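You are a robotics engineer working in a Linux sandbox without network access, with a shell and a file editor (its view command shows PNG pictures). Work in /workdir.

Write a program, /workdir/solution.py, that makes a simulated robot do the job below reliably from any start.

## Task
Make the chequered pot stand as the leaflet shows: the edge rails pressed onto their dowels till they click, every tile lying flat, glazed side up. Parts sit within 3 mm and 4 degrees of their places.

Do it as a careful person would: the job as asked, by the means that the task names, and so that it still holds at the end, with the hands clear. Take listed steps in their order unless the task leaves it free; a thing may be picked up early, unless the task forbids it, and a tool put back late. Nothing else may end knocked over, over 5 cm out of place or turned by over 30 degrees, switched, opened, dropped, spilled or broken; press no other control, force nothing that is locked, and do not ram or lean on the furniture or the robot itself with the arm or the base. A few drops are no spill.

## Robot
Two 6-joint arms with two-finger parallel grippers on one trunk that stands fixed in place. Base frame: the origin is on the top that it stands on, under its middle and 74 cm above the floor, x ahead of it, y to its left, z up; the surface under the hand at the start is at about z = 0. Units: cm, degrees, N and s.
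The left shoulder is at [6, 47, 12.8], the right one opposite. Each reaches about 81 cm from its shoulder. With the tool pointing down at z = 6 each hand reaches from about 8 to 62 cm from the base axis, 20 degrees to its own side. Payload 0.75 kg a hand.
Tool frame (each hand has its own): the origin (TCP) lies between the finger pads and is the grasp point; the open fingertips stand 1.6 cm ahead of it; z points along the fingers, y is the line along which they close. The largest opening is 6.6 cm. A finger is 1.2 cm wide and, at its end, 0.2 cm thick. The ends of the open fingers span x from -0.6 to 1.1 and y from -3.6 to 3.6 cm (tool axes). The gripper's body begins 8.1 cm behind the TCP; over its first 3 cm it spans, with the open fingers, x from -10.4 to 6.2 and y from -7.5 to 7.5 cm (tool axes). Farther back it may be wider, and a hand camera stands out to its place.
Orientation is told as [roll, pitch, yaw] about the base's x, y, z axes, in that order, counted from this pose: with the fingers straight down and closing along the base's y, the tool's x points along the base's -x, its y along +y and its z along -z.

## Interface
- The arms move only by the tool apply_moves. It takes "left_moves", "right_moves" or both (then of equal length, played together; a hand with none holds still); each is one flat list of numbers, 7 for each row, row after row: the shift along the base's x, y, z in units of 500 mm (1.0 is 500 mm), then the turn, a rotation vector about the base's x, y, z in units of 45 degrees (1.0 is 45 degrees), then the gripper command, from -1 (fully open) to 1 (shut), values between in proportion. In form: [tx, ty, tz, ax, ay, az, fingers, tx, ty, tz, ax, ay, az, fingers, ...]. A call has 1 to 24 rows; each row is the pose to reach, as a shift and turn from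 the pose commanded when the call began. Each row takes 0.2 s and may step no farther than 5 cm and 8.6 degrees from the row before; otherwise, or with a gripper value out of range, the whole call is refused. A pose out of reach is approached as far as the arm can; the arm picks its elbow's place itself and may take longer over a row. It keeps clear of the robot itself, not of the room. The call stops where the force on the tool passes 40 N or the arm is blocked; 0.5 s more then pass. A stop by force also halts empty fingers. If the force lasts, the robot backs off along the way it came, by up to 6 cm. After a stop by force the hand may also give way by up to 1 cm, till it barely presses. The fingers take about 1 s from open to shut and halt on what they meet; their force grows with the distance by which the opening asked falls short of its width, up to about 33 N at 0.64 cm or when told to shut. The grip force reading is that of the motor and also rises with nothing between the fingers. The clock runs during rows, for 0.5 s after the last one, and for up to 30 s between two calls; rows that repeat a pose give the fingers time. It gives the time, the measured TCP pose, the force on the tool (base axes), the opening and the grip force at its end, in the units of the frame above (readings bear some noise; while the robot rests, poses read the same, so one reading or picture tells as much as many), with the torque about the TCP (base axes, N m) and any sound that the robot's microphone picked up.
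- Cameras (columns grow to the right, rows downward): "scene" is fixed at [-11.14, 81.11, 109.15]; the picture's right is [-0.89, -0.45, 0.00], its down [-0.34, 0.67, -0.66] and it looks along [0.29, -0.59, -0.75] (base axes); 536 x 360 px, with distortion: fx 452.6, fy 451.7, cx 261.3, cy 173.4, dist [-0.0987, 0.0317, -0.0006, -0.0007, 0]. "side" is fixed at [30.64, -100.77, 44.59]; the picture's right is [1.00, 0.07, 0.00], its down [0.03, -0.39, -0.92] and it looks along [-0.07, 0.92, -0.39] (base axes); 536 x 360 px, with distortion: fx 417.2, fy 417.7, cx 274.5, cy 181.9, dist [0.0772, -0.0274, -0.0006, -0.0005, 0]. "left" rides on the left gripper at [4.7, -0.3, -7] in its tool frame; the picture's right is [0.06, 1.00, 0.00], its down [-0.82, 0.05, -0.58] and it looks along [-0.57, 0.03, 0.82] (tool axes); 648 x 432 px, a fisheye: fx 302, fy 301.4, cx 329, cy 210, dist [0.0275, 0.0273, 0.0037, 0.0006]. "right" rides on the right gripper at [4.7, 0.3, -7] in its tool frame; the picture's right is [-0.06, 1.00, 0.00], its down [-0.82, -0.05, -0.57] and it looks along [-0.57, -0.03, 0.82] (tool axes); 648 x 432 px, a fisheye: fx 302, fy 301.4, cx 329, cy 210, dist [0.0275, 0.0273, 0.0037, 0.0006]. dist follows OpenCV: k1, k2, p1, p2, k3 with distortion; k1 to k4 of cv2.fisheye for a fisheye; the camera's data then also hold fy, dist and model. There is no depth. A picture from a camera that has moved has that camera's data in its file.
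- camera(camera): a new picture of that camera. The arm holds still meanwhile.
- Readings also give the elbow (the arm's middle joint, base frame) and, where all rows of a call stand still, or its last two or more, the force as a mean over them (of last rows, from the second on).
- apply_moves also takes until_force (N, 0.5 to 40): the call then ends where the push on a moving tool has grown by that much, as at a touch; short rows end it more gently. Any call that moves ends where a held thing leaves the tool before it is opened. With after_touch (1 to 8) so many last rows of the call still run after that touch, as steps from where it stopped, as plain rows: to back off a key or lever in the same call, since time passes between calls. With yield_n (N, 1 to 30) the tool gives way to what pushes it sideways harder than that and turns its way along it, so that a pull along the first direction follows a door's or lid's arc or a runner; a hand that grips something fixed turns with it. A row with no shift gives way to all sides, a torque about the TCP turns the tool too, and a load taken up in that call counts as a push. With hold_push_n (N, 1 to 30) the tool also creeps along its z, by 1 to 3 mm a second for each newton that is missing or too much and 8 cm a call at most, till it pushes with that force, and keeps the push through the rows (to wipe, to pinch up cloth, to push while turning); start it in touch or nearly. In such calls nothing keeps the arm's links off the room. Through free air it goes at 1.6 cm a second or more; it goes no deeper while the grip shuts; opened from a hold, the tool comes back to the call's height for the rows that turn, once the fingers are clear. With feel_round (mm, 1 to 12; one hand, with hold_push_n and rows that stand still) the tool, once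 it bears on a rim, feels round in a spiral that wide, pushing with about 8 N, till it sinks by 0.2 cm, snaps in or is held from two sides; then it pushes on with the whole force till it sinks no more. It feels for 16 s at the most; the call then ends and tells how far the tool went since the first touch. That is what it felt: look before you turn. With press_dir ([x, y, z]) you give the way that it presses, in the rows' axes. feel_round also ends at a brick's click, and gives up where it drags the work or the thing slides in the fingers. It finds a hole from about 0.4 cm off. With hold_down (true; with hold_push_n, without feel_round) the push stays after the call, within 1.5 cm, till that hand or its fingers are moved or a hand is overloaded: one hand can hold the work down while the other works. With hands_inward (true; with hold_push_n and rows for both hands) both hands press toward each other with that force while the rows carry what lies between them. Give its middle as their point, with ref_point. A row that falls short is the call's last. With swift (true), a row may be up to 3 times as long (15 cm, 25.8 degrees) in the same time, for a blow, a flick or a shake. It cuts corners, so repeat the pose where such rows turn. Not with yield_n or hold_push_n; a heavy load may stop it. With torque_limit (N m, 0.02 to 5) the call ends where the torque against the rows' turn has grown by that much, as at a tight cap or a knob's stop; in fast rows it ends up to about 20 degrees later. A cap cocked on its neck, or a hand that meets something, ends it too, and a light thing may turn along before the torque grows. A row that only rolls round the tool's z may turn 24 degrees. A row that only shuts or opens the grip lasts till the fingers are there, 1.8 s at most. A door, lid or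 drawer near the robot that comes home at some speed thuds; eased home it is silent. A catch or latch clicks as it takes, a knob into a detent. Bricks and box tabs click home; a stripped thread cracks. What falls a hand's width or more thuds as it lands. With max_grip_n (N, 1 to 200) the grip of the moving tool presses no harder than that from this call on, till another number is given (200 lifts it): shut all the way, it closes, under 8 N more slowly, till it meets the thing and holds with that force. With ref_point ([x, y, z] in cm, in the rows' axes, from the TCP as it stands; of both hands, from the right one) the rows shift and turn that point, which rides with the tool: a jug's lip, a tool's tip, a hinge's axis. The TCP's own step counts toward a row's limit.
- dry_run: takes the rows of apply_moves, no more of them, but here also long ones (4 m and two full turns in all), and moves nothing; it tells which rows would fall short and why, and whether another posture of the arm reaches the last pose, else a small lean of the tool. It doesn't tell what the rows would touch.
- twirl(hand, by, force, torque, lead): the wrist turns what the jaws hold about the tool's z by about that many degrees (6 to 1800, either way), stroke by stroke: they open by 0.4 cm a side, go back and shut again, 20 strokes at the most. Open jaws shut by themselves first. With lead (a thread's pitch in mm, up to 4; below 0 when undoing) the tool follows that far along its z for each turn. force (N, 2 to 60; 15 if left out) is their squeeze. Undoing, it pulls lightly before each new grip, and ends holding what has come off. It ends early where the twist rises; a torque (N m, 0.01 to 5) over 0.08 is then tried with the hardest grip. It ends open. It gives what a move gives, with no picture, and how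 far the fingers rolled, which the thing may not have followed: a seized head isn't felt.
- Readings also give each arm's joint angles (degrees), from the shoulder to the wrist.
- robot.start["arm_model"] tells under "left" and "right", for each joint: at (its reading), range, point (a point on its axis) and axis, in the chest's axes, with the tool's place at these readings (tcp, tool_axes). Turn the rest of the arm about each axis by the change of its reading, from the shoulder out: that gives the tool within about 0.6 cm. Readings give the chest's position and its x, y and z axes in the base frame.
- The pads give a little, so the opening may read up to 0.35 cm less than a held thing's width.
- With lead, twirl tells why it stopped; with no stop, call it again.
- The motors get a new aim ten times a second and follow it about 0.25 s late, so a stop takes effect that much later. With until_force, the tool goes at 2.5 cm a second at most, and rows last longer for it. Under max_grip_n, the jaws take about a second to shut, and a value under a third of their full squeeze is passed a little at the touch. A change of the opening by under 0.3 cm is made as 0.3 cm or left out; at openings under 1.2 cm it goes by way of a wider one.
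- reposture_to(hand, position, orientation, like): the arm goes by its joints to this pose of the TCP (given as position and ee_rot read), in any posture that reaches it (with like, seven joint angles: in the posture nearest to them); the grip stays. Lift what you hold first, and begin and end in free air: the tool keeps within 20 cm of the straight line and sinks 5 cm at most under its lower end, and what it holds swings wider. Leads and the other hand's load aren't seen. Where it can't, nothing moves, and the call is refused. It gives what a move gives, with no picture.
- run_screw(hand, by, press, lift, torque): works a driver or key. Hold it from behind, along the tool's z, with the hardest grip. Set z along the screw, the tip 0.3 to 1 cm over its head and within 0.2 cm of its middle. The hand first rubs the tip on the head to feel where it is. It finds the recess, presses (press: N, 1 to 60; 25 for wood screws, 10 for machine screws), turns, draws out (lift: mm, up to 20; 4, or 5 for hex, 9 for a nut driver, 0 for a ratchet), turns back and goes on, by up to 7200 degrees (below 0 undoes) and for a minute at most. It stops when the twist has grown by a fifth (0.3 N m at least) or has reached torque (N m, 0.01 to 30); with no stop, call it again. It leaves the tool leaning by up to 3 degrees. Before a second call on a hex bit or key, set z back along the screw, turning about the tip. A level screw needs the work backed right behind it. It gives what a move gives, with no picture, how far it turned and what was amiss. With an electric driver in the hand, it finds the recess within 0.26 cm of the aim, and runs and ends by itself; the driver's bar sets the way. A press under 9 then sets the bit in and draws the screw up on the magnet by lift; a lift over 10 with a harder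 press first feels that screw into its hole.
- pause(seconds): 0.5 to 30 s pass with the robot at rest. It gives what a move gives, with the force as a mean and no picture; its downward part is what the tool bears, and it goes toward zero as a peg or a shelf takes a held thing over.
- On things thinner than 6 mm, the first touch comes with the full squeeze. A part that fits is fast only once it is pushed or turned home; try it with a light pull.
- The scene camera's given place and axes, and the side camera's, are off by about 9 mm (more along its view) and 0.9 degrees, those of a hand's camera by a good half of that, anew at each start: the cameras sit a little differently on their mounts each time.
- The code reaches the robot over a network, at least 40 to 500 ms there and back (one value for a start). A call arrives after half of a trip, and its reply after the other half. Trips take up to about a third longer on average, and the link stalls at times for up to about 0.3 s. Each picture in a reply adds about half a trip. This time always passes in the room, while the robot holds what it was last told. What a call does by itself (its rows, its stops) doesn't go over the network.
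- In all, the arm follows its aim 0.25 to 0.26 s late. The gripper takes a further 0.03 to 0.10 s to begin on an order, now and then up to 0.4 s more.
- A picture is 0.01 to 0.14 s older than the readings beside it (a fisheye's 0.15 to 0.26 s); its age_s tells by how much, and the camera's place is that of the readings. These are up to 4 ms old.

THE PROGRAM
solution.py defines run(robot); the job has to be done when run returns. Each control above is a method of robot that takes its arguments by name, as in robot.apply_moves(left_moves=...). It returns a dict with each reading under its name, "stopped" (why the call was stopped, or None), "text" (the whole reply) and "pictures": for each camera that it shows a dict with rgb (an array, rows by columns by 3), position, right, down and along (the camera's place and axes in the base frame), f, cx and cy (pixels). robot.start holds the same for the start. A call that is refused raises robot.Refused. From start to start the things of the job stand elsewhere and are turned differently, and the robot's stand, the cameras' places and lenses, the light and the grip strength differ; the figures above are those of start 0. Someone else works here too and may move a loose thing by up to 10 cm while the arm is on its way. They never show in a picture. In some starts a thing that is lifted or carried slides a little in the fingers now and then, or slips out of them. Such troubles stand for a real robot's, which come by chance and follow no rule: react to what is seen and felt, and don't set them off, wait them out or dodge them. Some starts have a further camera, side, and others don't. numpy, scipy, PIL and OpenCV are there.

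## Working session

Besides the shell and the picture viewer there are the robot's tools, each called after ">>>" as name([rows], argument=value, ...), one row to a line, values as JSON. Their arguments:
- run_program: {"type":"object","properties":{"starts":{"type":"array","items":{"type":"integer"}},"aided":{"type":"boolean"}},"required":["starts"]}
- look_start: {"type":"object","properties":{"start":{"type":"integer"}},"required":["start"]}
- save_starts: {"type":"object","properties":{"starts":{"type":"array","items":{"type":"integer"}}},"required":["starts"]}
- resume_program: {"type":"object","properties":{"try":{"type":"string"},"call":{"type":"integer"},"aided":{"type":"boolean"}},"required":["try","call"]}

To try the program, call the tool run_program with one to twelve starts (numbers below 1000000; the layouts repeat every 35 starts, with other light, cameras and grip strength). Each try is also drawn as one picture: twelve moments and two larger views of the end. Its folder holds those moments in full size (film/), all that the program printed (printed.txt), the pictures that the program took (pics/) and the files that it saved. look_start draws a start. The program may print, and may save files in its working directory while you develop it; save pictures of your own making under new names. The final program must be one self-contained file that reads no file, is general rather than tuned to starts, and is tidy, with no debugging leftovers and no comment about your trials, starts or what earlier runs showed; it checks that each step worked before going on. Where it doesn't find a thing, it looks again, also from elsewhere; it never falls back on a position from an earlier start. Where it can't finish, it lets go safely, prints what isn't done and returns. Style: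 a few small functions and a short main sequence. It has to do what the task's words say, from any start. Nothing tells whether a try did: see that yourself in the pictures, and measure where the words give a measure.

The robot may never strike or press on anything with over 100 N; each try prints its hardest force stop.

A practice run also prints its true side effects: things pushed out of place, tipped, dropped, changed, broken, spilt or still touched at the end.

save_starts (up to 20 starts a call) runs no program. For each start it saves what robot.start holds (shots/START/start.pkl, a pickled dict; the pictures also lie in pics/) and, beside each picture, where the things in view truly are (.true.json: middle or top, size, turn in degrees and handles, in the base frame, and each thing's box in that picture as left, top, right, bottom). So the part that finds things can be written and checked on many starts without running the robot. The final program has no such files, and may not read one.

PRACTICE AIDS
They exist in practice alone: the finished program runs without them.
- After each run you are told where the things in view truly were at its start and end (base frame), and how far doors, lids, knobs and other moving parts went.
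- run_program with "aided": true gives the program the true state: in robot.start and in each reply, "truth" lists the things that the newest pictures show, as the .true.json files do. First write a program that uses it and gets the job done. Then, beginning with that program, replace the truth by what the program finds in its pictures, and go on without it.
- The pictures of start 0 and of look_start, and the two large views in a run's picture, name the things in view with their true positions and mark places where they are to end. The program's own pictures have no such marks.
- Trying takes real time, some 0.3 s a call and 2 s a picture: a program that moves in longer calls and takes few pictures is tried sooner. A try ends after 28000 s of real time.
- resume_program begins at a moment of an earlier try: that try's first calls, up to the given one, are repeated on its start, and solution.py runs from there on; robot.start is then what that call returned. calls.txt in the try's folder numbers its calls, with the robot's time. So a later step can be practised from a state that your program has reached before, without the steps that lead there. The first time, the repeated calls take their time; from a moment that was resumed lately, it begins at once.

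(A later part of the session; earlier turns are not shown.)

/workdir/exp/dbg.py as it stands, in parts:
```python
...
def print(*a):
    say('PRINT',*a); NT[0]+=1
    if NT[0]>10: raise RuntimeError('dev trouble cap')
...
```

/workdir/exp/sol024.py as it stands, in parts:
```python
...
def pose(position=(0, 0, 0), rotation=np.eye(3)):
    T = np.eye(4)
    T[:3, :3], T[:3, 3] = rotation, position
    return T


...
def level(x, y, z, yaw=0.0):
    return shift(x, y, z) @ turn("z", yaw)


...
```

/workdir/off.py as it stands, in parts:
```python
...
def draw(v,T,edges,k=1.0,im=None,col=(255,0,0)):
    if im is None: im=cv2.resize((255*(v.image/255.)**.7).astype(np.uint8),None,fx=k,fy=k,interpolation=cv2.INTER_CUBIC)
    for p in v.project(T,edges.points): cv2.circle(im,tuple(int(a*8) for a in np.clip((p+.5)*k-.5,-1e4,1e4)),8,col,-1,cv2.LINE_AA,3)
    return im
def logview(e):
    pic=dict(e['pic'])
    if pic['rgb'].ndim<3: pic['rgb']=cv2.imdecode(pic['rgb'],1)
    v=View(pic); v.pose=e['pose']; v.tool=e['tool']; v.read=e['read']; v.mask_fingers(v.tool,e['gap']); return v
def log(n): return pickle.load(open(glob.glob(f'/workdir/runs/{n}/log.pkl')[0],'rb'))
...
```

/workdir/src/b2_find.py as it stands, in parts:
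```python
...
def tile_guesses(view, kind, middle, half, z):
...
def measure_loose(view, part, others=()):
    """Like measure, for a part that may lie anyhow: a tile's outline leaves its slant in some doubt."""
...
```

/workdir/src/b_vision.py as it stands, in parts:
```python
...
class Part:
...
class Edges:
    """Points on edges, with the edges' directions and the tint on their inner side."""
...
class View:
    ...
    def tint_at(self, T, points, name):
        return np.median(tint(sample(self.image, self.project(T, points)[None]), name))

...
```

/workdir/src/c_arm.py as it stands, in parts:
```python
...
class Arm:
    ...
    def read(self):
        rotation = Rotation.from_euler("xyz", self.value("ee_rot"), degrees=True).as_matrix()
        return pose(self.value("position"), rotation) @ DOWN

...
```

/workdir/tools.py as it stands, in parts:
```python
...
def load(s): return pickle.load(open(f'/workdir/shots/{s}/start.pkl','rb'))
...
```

```bash
cd /workdir; for s in 9 33 7 3; do echo == $s; grep '^\[' runs/025_start$s/out.txt | grep -vE 'look_round|held pic| down ' | cut -c1-230; done; grep REPOST runs/025_start9/out.txt | cut -c1-1000; grep ' down ' runs/025_start7/out.txt | head -10
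```

```text
== 9
[1 2.8] REPOSTURE {'hand': 'left', 'position': [27.0, 42.0, 22.0], 'orientation': [0.0, -1.2722218725854067e-14, 0.0], 'like': [13.392497753751101, -27.269638652133587, 0.0, 117.6800252936081, -1.6252555975924207e-15, 89.589613358
[2 11.7]    !! None stopped in row 24 (left hand): the arm was blocked; the commanded pose is now the measured one
[2 11.7] PRINT Setback: stopped in row 24 (left hand): the arm was blocked; the commanded pose is now the measured one.
[5 15.1] REPOSTURE {'hand': 'left', 'position': [27.0, 42.0, 22.0], 'orientation': [0.0, -1.2722218725854067e-14, 0.0], 'like': [13.392497753751101, -27.269638652133587, 0.0, 117.6800252936081, -1.6252555975924207e-15, 89.58961335
[10 27.1] calib 0.08 1 [37.12 -5.39  2.48] (array([-0.06, -0.22, -0.14,  0.73, -1.59, -1.27, -0.13, -0.18, -0.03]), 0.93) (array([0., 0., 0., 0., 0., 0., 0., 0., 0.]), 0.94)
[12 28.9] calib 0.22 2 [37.15 -5.42  1.85] (array([ 0.  , -0.11, -0.03,  0.6 , -1.98, -0.66, -0.24, -0.29,  0.11]), 0.93) (array([0., 0., 0., 0., 0., 0., 0., 0., 0.]), 0.94)
[14 32.8] calib 0.23 3 [37.22 -5.47  0.96] (array([ 0.05, -0.08, -0.05,  0.4 , -2.28,  0.34, -0.34, -0.41,  0.09]), 0.93) (array([0., 0., 0., 0., 0., 0., 0., 0., 0.]), 0.94)
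[16 36.4] calib 0.37 4 [37.25 -5.53  0.93] (array([ 0.06,  0.04, -0.04,  0.39, -2.47,  0.32, -0.38, -0.5 ,  0.18]), 0.93) (array([0., 0., 0., 0., 0., 0., 0., 0., 0.]), 0.94)
[19 45.8] calib 0.33 5 [37.3  -5.35  0.98] (array([ 0.11,  0.06, -0.05,  0.39, -2.47,  0.32, -0.3 , -0.36,  0.18]), 0.93) (array([ 1.68, -0.01, -0.08, -4.16, -2.32, -2.86, -0.2 , -0.11, -0.31]), 0.94)
[21 47.9] calib 0.36 6 [37.36 -5.22  0.76] (array([ 0.01,  0.08, -0.05,  0.38, -2.53,  0.42, -0.34, -0.18,  0.2 ]), 0.93) (array([ 1.4 , -0.08, -0.1 , -4.1 , -2.19, -3.34, -0.32, -0.17, -0.32]), 0.94)
[23 52.0] calib 0.39 7 [37.39 -5.11  0.43] (array([-0.16,  0.11, -0.03,  0.38, -2.62,  0.56, -0.47,  0.01,  0.23]), 0.93) (array([ 0.96, -0.05, -0.05, -3.81, -2.03, -4.16, -0.5 , -0.32, -0.25]), 0.94)
[25 56.1] calib 0.43 8 [37.37 -5.01  0.35] (array([-0.18,  0.13, -0.03,  0.37, -2.65,  0.62, -0.51,  0.11,  0.24]), 0.93) (array([ 0.76, -0.01, -0.02, -3.7 , -1.92, -4.42, -0.6 , -0.35, -0.2 ]), 0.94)
[46 103.6] survey {'blue': 6, 'green': 6, 'clay': 0, 'long': 2, 'short': 2}
[46 103.6] TURN blue [ 25.54 -34.32   1.63]
[86 189.7] PRINT Setback: the fingers missed the blue tile.
[89 194.4] TURN clay [ 28.23 -34.16   1.88]
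[128 271.7] PRINT Setback: the fingers missed the upturned tile.
[132 281.3] TURN clay [ 28.94 -36.23   1.91]
[171 357.7] PRINT Setback: the fingers missed the upturned tile.
[175 366.7] TURN clay [ 29.08 -35.51   1.96]
[215 451.2] PRINT Setback: the fingers missed the upturned tile.
[218 455.3] TURN blue [34.7  23.81  1.53]
[268 565.8]   TURNED [29.18 26.94] [('blue ', [28.8, 26.9, 1.8], -61.0, 180)] [('clay', array([29.  , 26.87,  1.7 ]))]
[268 565.8] TURN clay [29.   26.87  1.7 ]
[317 668.2]   TURNED [29.18 26.94] [('blue ', [28.9, 26.8, 1.8], -60.0, 0)] [('blue', array([29.06, 26.83,  1.57]))]
[319 674.4] PRINT Not done: 6 x blue tile not fitted, 6 x green tile not fitted, 2 x long rail not fitted, 2 x short rail not fitted.
[319 674.4] END cpu 24
== 33
[6 14.0] calib 0.04 1 [36.79 10.26  0.97] (array([-0.67, -0.17, -0.11,  3.27, -0.36,  0.29,  0.09, -0.13,  0.15]), 0.95) (array([0., 0., 0., 0., 0., 0., 0., 0., 0.]), 0.9)
[8 16.4] calib 0.31 2 [36.93 10.1  -0.  ] (array([-0.67, -0.26, -0.14,  2.99, -0.29,  1.23,  0.07, -0.16,  0.09]), 0.95) (array([0., 0., 0., 0., 0., 0., 0., 0., 0.]), 0.9)
[10 20.1] calib 0.55 3 [36.93 10.08  0.16] (array([-0.76, -0.18, -0.08,  3.18, -0.33,  0.95,  0.07, -0.2 ,  0.18]), 0.95) (array([0., 0., 0., 0., 0., 0., 0., 0., 0.]), 0.9)
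[12 23.7] calib 0.79 4 [36.94 10.05  0.16] (array([-0.82, -0.11, -0.06,  3.29, -0.27,  0.92,  0.1 , -0.2 ,  0.26]), 0.95) (array([0., 0., 0., 0., 0., 0., 0., 0., 0.]), 0.9)
[15 33.4] calib 0.71 5 [36.92 10.03  0.16] (array([-0.82, -0.11, -0.06,  3.29, -0.27,  0.92,  0.08, -0.23,  0.25]), 0.95) (array([ 0.44,  0.18,  0.13, -3.38,  0.65,  0.29, -0.04, -0.19, -0.11]), 0.9)
[17 36.2] calib 0.68 6 [36.91 10.01  0.15] (array([-0.82, -0.11, -0.06,  3.29, -0.27,  0.93,  0.06, -0.24,  0.25]), 0.95) (array([ 0.43,  0.07,  0.06, -3.45,  1.  ,  0.39,  0.05, -0.35, -0.17]), 0.9)
[19 40.2] calib 0.68 7 [36.9   9.96  0.1 ] (array([-0.86, -0.11, -0.05,  3.29, -0.27,  0.94,  0.02, -0.27,  0.25]), 0.95) (array([ 0.37,  0.13,  0.09, -3.44,  1.06,  0.28,  0.04, -0.47, -0.09]), 0.9)
[21 44.0] calib 0.79 8 [36.87  9.91  0.09] (array([-0.86, -0.12, -0.05,  3.29, -0.26,  0.95, -0.01, -0.31,  0.25]), 0.95) (array([ 0.28,  0.2 ,  0.09, -3.37,  1.17,  0.16,  0.01, -0.56, -0.04]), 0.9)
[42 90.2] survey {'blue': 6, 'green': 6, 'clay': 0, 'long': 2, 'short': 2}
[42 90.2] TURN green [ 32.27 -14.59   1.74]
[91 190.1]   TURNED [ 28.93 -26.1 ] [('green', [28.9, -25.5, 1.8], 121.0, 180)] [('clay', array([ 28.8 , -25.42,   2.07]))]
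[91 190.1] TURN clay [ 28.8  -25.42   2.07]
[140 288.6]   TURNED [ 28.93 -26.1 ] [('green', [28.9, -25.5, 1.8], -59.0, 0)] [('green', array([ 28.85, -25.34,   1.92]))]
[140 288.6] TURN blue [32.21 30.59  1.61]
[188 384.1]   TURNED [28.83 41.9 ] [('blue ', [29.1, 42.3, 1.8], 75.0, 180)] [('clay', array([28.71, 42.51,  1.75]))]
[188 384.1] TURN clay [28.71 42.51  1.75]
[235 471.5]   TURNED [28.83 41.9 ] [('blue ', [29.2, 42.4, 1.8], -105.0, 0)] [('blue', array([28.81, 42.67,  1.51]))]
[237 477.5] PRINT Not done: 6 x blue tile not fitted, 6 x green tile not fitted, 2 x long rail not fitted, 2 x short rail not fitted.
[237 477.5] END cpu 21
== 7
[10 20.0] calib 0.08 1 [36.73  4.57  2.81] (array([ 0.59,  0.16,  0.13, -3.11,  1.4 ,  0.07, -0.02,  0.23,  0.07]), 0.94) (array([0., 0., 0., 0., 0., 0., 0., 0., 0.]), 0.97)
[12 22.7] calib 0.19 2 [36.77  4.7   2.4 ] (array([ 0.61,  0.14,  0.06, -3.12,  1.46,  0.5 ,  0.04,  0.36,  0.02]), 0.94) (array([0., 0., 0., 0., 0., 0., 0., 0., 0.]), 0.97)
[14 26.4] calib 0.34 3 [36.87  4.86  0.67] (array([ 0.79,  0.16,  0.09, -3.6 ,  1.04,  2.5 ,  0.  ,  0.39,  0.05]), 0.94) (array([0., 0., 0., 0., 0., 0., 0., 0., 0.]), 0.97)
[16 30.1] calib 0.33 4 [36.81  4.91  0.79] (array([ 0.83,  0.19,  0.1 , -3.57,  1.06,  2.4 , -0.  ,  0.43,  0.08]), 0.94) (array([0., 0., 0., 0., 0., 0., 0., 0., 0.]), 0.97)
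[19 39.9] calib 0.3 5 [37.07  4.95  0.45] (array([ 0.55,  0.2 ,  0.11, -3.58,  1.03,  2.46,  0.  ,  0.61,  0.09]), 0.94) (array([ 1.06, -0.16, -0.08, -1.85, -1.89, -2.09, -0.47,  0.06, -0.21]), 0.97)
[21 42.8] calib 0.28 6 [37.14  5.02  0.35] (array([ 0.47,  0.21,  0.11, -3.58,  1.02,  2.48, -0.  ,  0.72,  0.1 ]), 0.94) (array([ 0.91, -0.23, -0.11, -1.83, -1.83, -2.33, -0.49,  0.05, -0.27]), 0.97)
[23 46.7] calib 0.37 7 [37.18  5.1   0.15] (array([ 0.35,  0.21,  0.12, -3.59,  0.99,  2.54, -0.09,  0.87,  0.1 ]), 0.94) (array([ 0.56, -0.27, -0.09, -1.6 , -1.59, -2.95, -0.51, -0.07, -0.29]), 0.97)
[25 50.4] calib 0.45 8 [37.16  5.16  0.16] (array([ 0.36,  0.21,  0.12, -3.59,  0.99,  2.55, -0.1 ,  0.91,  0.1 ]), 0.94) (array([ 0.51, -0.36, -0.08, -1.54, -1.4 , -2.94, -0.46, -0.08, -0.33]), 0.97)
[46 96.2] survey {'blue': 6, 'green': 6, 'clay': 0, 'long': 2, 'short': 2}
[46 96.2] TURN blue [ 34.99 -26.43   1.55]
[93 190.1]   TURNED [ 29.25 -26.86] [('blue ', [29.5, -27.1, 1.8], -45.0, 180)] [('clay', array([ 29.23, -26.95,   1.89]))]
[93 190.1] TURN clay [ 29.23 -26.95   1.89]
[140 276.5]   TURNED [ 29.25 -26.86] [('blue ', [29.6, -27.1, 1.8], 135.0, 0)] [('blue', array([ 29.31, -27.01,   1.63]))]
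[140 276.5] TURN blue [32.6  33.61  1.71]
[189 380.6]   TURNED [29.08 33.14] [('blue ', [28.7, 33.0, 1.8], -45.0, 180)] []
[191 386.9] PRINT Not done: 6 x blue tile not fitted, 6 x green tile not fitted, 2 x long rail not fitted, 2 x short rail not fitted.
[191 386.9] END cpu 20
== 3
[6 13.6] calib 0.08 1 [36.82 -5.14  1.24] (array([ 0.2 ,  0.15,  0.1 , -1.35,  1.2 ,  0.69,  0.06,  0.18,  0.08]), 0.97) (array([0., 0., 0., 0., 0., 0., 0., 0., 0.]), 0.97)
[8 15.5] calib 0.31 2 [36.87 -5.04  0.72] (array([ 0.2 ,  0.2 ,  0.13, -1.34,  1.14,  1.21,  0.12,  0.25,  0.15]), 0.97) (array([0., 0., 0., 0., 0., 0., 0., 0., 0.]), 0.97)
[10 19.3] calib 0.38 3 [36.93 -4.97 -0.12] (array([ 0.28,  0.19,  0.14, -1.58,  0.95,  2.22,  0.11,  0.3 ,  0.16]), 0.97) (array([0., 0., 0., 0., 0., 0., 0., 0., 0.]), 0.97)
[12 23.0] calib 0.45 4 [36.89 -4.96 -0.15] (array([ 0.33,  0.22,  0.17, -1.64,  0.89,  2.29,  0.1 ,  0.33,  0.2 ]), 0.97) (array([0., 0., 0., 0., 0., 0., 0., 0., 0.]), 0.97)
[15 32.5] calib 0.4 5 [37.   -4.94 -0.23] (array([ 0.26,  0.24,  0.16, -1.65,  0.88,  2.3 ,  0.15,  0.38,  0.2 ]), 0.97) (array([ 1.36,  0.03,  0.02, -4.17,  0.06, -1.66, -0.18, -0.09, -0.05]), 0.97)
[17 35.4] calib 0.41 6 [37.01 -4.89 -0.12] (array([ 0.33,  0.24,  0.15, -1.64,  0.89,  2.26,  0.22,  0.39,  0.2 ]), 0.97) (array([ 1.49, -0.1 , -0.09, -4.34,  0.38, -1.4 , -0.07, -0.14, -0.17]), 0.97)
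[19 39.4] calib 0.43 7 [36.98 -4.9   0.1 ] (array([ 0.46,  0.23,  0.15, -1.64,  0.93,  2.18,  0.3 ,  0.31,  0.19]), 0.97) (array([ 1.61, -0.13, -0.06, -4.39,  0.39, -1.03,  0.02, -0.1 , -0.17]), 0.97)
[21 43.3] calib 0.48 8 [36.96 -4.9   0.17] (array([ 0.51,  0.23,  0.15, -1.64,  0.94,  2.16,  0.31,  0.29,  0.19]), 0.97) (array([ 1.62, -0.21,  0.02, -4.39,  0.42, -0.96,  0.06, -0.13, -0.2 ]), 0.97)
[42 91.2] survey {'blue': 6, 'green': 6, 'clay': 0, 'long': 2, 'short': 2}
[42 91.2] TURN green [ 32.54 -29.41   1.72]
[91 196.7]   TURNED [ 29.05 -32.92] [('green', [29.0, -33.0, 1.8], 120.0, 180)] [('clay', array([ 28.91, -32.9 ,   1.85]))]
[91 196.7] TURN clay [ 28.91 -32.9    1.85]
[140 299.0]   TURNED [ 29.05 -32.92] [('green', [29.0, -33.1, 1.8], -60.0, 0)] [('green', array([ 28.93, -32.98,   1.77]))]
[140 299.0] TURN blue [32.46 23.57  1.72]
[192 415.1]   TURNED [28.88 23.08] [('blue ', [28.3, 23.0, 1.8], -60.0, 180)] [('clay', array([28.18, 22.97,  1.88]))]
[192 415.1] TURN clay [28.18 22.97  1.88]
[241 518.1]   TURNED [28.88 23.08] [('blue ', [28.9, 23.0, 1.8], -60.0, 0)] [('blue', array([28.79, 23.05,  1.59]))]
[243 524.4] PRINT Not done: 6 x blue tile not fitted, 6 x green tile not fitted, 2 x long rail not fitted, 2 x short rail not fitted.
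[243 524.4] END cpu 20
[1 2.8] REPOSTURE {'hand': 'left', 'position': [27.0, 42.0, 22.0], 'orientation': [0.0, -1.2722218725854067e-14, 0.0], 'like': [13.392497753751101, -27.269638652133587, 0.0, 117.6800252936081, -1.6252555975924207e-15, 89.5896133585255, 13.3924977537511]} time: 5.7 | left_position: [37.61, 7.13, 26.4] | left_ee_rot: [-1.6, -1.1, 0.0] | left_force: [1.8, -4.1, 1.3] | left_torque: [-0.21, -0.16, 0.04] | left_opening: 6.61 | left_gripper_force: 0.2 | left_joint angles: [51.5, 49.7, 0.0, 1.8, 0.2, 126.6, 51.6] | left_elbow: [22.6, 26.11, 27.71] | right_position: [26.95, -41.94, 22.0] | right_ee_rot: [-0.1, 0.7, -0.1] | right_force: [4.4, 0.6, 4.0] | right_torque: [-0.15, 0.25, 0.02] | right_opening: 6.61 | right_gripper_force: 0.2 | right_joint angles: [13.4, -26.8, 0.0, 117.4, 0.1, 90.1, 13.5] | right_elbow: [-1.99, -48.9, 42.3] | chest position: [0.01, -0.0, 12.79] | chest axes: [[
[5 15.1] REPOSTURE {'hand': 'left', 'position': [27.0, 42.0, 22.0], 'orientation': [0.0, -1.2722218725854067e-14, 0.0], 'like': [13.392497753751101, -27.269638652133587, 0.0, 117.6800252936081, -1.6252555975924207e-15, 89.5896133585255, 13.3924977537511]} time: 18.1 | left_position: [27.12, 41.92, 21.59] | left_ee_rot: [0.2, 1.1, -0.1] | left_force: [6.2, -2.6, 4.2] | left_torque: [0.09, 0.26, 0.02] | left_opening: 6.61 | left_gripper_force: 0.0 | left_joint angles: [13.5, -26.1, 0.0, 117.7, 0.1, 89.6, 13.3] | left_elbow: [-1.71, 48.79, 42.4] | right_position: [26.93, -42.04, 21.96] | right_ee_rot: [0.0, 0.7, -0.2] | right_force: [-0.9, 0.8, 1.3] | right_torque: [-0.1, 0.2, 0.01] | right_opening: 6.61 | right_gripper_force: 0.1 | right_joint angles: [13.2, -26.9, 0.0, 117.5, 0.2, 90.1, 13.4] | right_elbow: [-1.99, -48.9, 42.3] | chest position: [0.01, -0.0, 12.79] | chest axes: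 [
[59 123.8]    down [-0.03  0.08  0.    0.09 -0.27  0.14] [1.5 2.2 5.7]
[67 139.8]    down [ 0.03 -0.08 -0.05  0.1  -0.12  0.16] [ 1.8 -0.2  3.4]
[73 153.8]    down [ 0.16  0.17  0.34 -0.08 -0.54  0.33] [ 1.8  5.8 10.5]
[81 169.1]    down [-0.05 -0.   -0.01  0.31 -0.27  0.32] [ 2.8 -0.3  3.9]
[87 183.0]    down [ 0.12  0.13 -0.08  0.08 -0.16 -0.1 ] [ 1.1 -0.5  4.6]
[106 212.7]    down [-0.1  -0.03 -0.05 -0.19  0.16 -0.01] [-1.6 -0.3  2.1]
[114 225.9]    down [-0.03 -0.01 -0.1   0.06  0.3  -0.01] [ 1.  -0.2  3.4]
[120 240.1]    down [ 0.14  0.19  0.32 -0.01 -0.29  0.47] [ 1.2  4.6 11.1]
[128 255.4]    down [-0.03  0.08 -0.01  0.02 -0.06 -0.14] [ 2.1 -0.3  3.8]
[134 269.3]    down [ 0.13  0.05 -0.   -0.36 -0.19 -0.09] [1.6 0.3 2.1]
```

```bash
cd /workdir && grep ' down ' runs/025_start9/out.txt | head -9;  grep ' down ' runs/025_start3/out.txt | sed -n '3p;8p;13p;18p'; cat > /tmp/a.py <<'E'
exec(open('/workdir/off.py').read())
L=log('025_start9'); print(pickle.load(open('shots/9/start.pkl','rb'))['left_position'])
for e in L:
    if e['tag']=='play' and (e['call']<=7 or 70<=e['call']<=86):
        n=e['n']; r=e['reply']; print(e['call'],n,e['where'][-18:],e['rows'],e['tool'][:3,3],'q',np.round(r[n+'_joint angles']),'F',r[n+'_force'],r[n+'_opening'],r.get('heard') or '')
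ims=[]
for e in L:
    if e['tag']=='pic' and 66<e['call']<86: ims.append(draw(logview(e),np.eye(4),Edges())); print(e['call'],[(t['centre'],t['yaw'],t['tilt']) for t in e['truth'] if np.hypot(t['centre'][0]-29,t['centre'][1]+35)<5])
e=[e for e in log('025_start7') if e['tag']=='pic'][-1]; v=logview(e); ims.append(draw(v,np.eye(4),Edges()))
for g in tile_guesses(v,'clay',v.pose[:2,3],32,1.7): T,sh=measure_loose(v,Part('clay',g)); print(g[:2,3],sh,T[:3,3])
print(v.tint_at(level(28.7,33,1.8),np.array([(0,0,.6),(1,1,.6),(-1,1,.6)]),'clay'))
cv2.imwrite('v/a.png',np.vstack([np.hstack(ims[:2]),np.hstack(ims[-2:])])[...,::-1])
E
python3 /tmp/a.py; cat runs/025_start9/calls.txt | head -5 | cut -c1-400
```

```text
[60 135.3]    down [ 0.49  0.15  0.72  0.58 -1.4   0.62] [ 4.3  2.5 19.8]
[69 155.2]    down [-0.03  0.07  0.01  0.13  0.04 -0.15] [ 0.6 -0.7  4.2]
[75 169.4]    down [ 0.35  0.22  0.56 -0.24 -0.65  1.08] [ 3.5  6.9 17.2]
[83 186.2]    down [-0.06 -0.   -0.01 -0.02  0.1   0.09] [ 0.9 -1.2  3. ]
[103 224.5]    down [ 0.57  0.15  0.67  0.32 -1.36  0.66] [ 3.   1.4 20. ]
[111 238.3]    down [-0.01 -0.03 -0.02 -0.01 -0.04  0.12] [0.9 0.3 3.2]
[117 252.5]    down [ 0.01  0.49  0.94  1.58 -0.13 -0.1 ] [-0.2  1.2 22. ]
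[125 268.2]    down [-0.03  0.    0.02  0.03  0.11 -0.01] [0.9 0.9 4.4]
[146 310.8]    down [ 0.41  0.12  0.68  0.28 -1.17  0.38] [ 1.7  0.8 20.5]
[71 158.4]    down [ 0.08 -0.07  0.24  0.43 -0.    0.35] [1.4 1.6 9. ]
[120 260.6]    down [ 0.12  0.15  0.18  0.46 -0.6  -0.1 ] [0.8 1.1 9. ]
[171 370.6]    down [ 0.03  0.05  0.2  -0.22 -0.26  0.13] [2.9 1.  4.2]
[220 473.8]    down [ 0.04 -0.06  0.25  0.02 -0.16  0.22] [3.1 0.9 7.5]
[29.01, -0.22, 22.6]
1 right calibrate>park 10 [ 26.98 -41.93  22.04] q [ 13. -27.   0. 117.   0.  90.  14.] F [6.4, 1.8, 4.3] 6.61 
2 left calibrate>park 27 [44.01 13.29 25.97] q [ 41.  49.   0.   3.   0. 126.  42.] F [7.6, -6.5, 7.1] 6.61 
3 left recover 3 [43.71 13.59 27.68] q [ 41.  47.   0.   5.   0. 126.  42.] F [-5.2, 5.4, -9.4] 6.61 
4 left recover 2 [43.42 13.85 29.  ] q [ 41.  45.   0.   6.   0. 125.  42.] F [-5.3, 3.6, -9.4] 6.61 
5 right calibrate>park 2 [ 26.93 -42.04  22.  ] q [ 13. -27.   0. 117.   0.  90.  13.] F [0.4, 1.2, 2.3] 6.61 
6 left calibrate>park 2 [27.1  41.93 21.57] q [ 13. -26.   0. 118.   0.  90.  13.] F [7.0, -1.4, 3.7] 6.61 
7 right brate>locate_board 22 [36.09 -0.14 19.16] q [ 53.  31.   0.  55.  12.  80. 142.] F [-8.1, -11.5, -3.4] 6.61 
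71 right turn_over 1 [ 29.84 -38.14   3.05] q [ -5.   4.   0. 136.  38.  62.  43.] F [-0.1, -0.5, 5.2] 4.7 
72 right ome_down>come_down 21 [ 28.91 -36.15   9.08] q [ 54.  10.   0. 124. -40.  91. 144.] F [-2.8, -5.9, 0.7] 4.7 
73 right ome_down>come_down 9 [ 29.44 -35.86   7.74] q [ 54.  13.   0. 124. -40.  89. 147.] F [1.4, 1.8, 3.3] 4.7 
74 right ome_down>come_down 9 [ 29.28 -35.94   6.12] q [ 54.  15.   0. 124. -40.  86. 149.] F [1.3, 1.2, 2.5] 4.7 
75 right ome_down>come_down 9 [ 29.6  -35.78   5.27] q [ 54.  16.   0. 125. -42.  85. 150.] F [3.5, 6.9, 17.2] 4.7 
77 right turn_over>release 2 [ 29.59 -35.79   5.25] q [ 54.  16.   0. 125. -42.  85. 150.] F [3.9, 6.1, 10.7] 4.7 
78 right turn_over>release 1 [ 29.6  -35.78   5.26] q [ 54.  16.   0. 125. -42.  85. 150.] F [-1.8, -2.4, 0.4] 6.58 
79 right turn_over>release 3 [ 29.63 -35.41   6.89] q [ 54.  12.   0. 125. -41.  84. 150.] F [4.3, 6.4, -3.6] 6.58 
80 right ome_down>come_down 20 [ 29.85 -38.33   9.13] q [ -9.  -2.   0. 132.  39.  77.  47.] F [1.8, -0.6, 3.9] 6.58 
81 right ome_down>come_down 9 [ 29.94 -38.37   7.43] q [ -9.   1.   0. 132.  40.  74.  44.] F [0.7, -0.5, 3.4] 6.58 
82 right ome_down>come_down 9 [ 29.93 -38.36   5.9 ] q [ -9.   4.   0. 133.  40.  72.  41.] F [1.6, -1.5, 4.1] 6.58 
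83 right ome_down>come_down 9 [ 29.86 -38.35   4.55] q [ -9.   6.   0. 134.  41.  70.  39.] F [0.9, -1.2, 3.0] 6.58 
85 right turn_over 1 [ 29.83 -38.26   4.49] q [ -8.   6.   0. 134.  41.  70.  39.] F [0.5, -1.3, 2.9] 0.0 
86 right turn_over 1 [ 29.82 -38.26   4.48] q [ -8.   6.   0. 134.  41.  70.  39.] F [-1.0, -0.5, 1.7] 6.61 
70 [([29.5, -37.0, 2.5], 15.0, 17)]
76 [([29.2, -36.3, 3.7], 16.0, 107)]
84 [([28.0, -34.2, 1.8], 18.0, 180)]
[53.72 50.7 ] 0.0 [53.72 50.7   1.7 ]
[55.97 41.7 ] 0.0 [55.98 41.7   1.7 ]
[55.97 45.95] 0.001958234002813697 [55.95 45.86  1.68]
[56.97 53.45] 0.0 [56.97 53.45  1.7 ]
[58.47 49.45] 0.002265744376927614 [58.58 49.5   1.75]
[52.97 54.95] 0.0017452798783779144 [53.   54.98  1.71]
[44.22 54.45] 0.0 [44.22 54.45  1.7 ]
[46.22 50.7 ] 0.0 [46.22 50.7   1.7 ]
[37.22 56.45] 0.07658535987138748 [37.67 57.41  2.01]
[49.97 48.7 ] 0.14770889282226562 [49.69 47.82  1.53]
[48.72 54.7 ] 0.0 [48.72 54.7   1.7 ]
[58.47 57.45] 0.22807016968727112 [58.5  57.62  1.76]
0.23364177
1 2.8 s apply_moves
2 5.7 s reposture_to
3 11.7 s apply_moves
4 12.9 s apply_moves
5 14.0 s apply_moves
```

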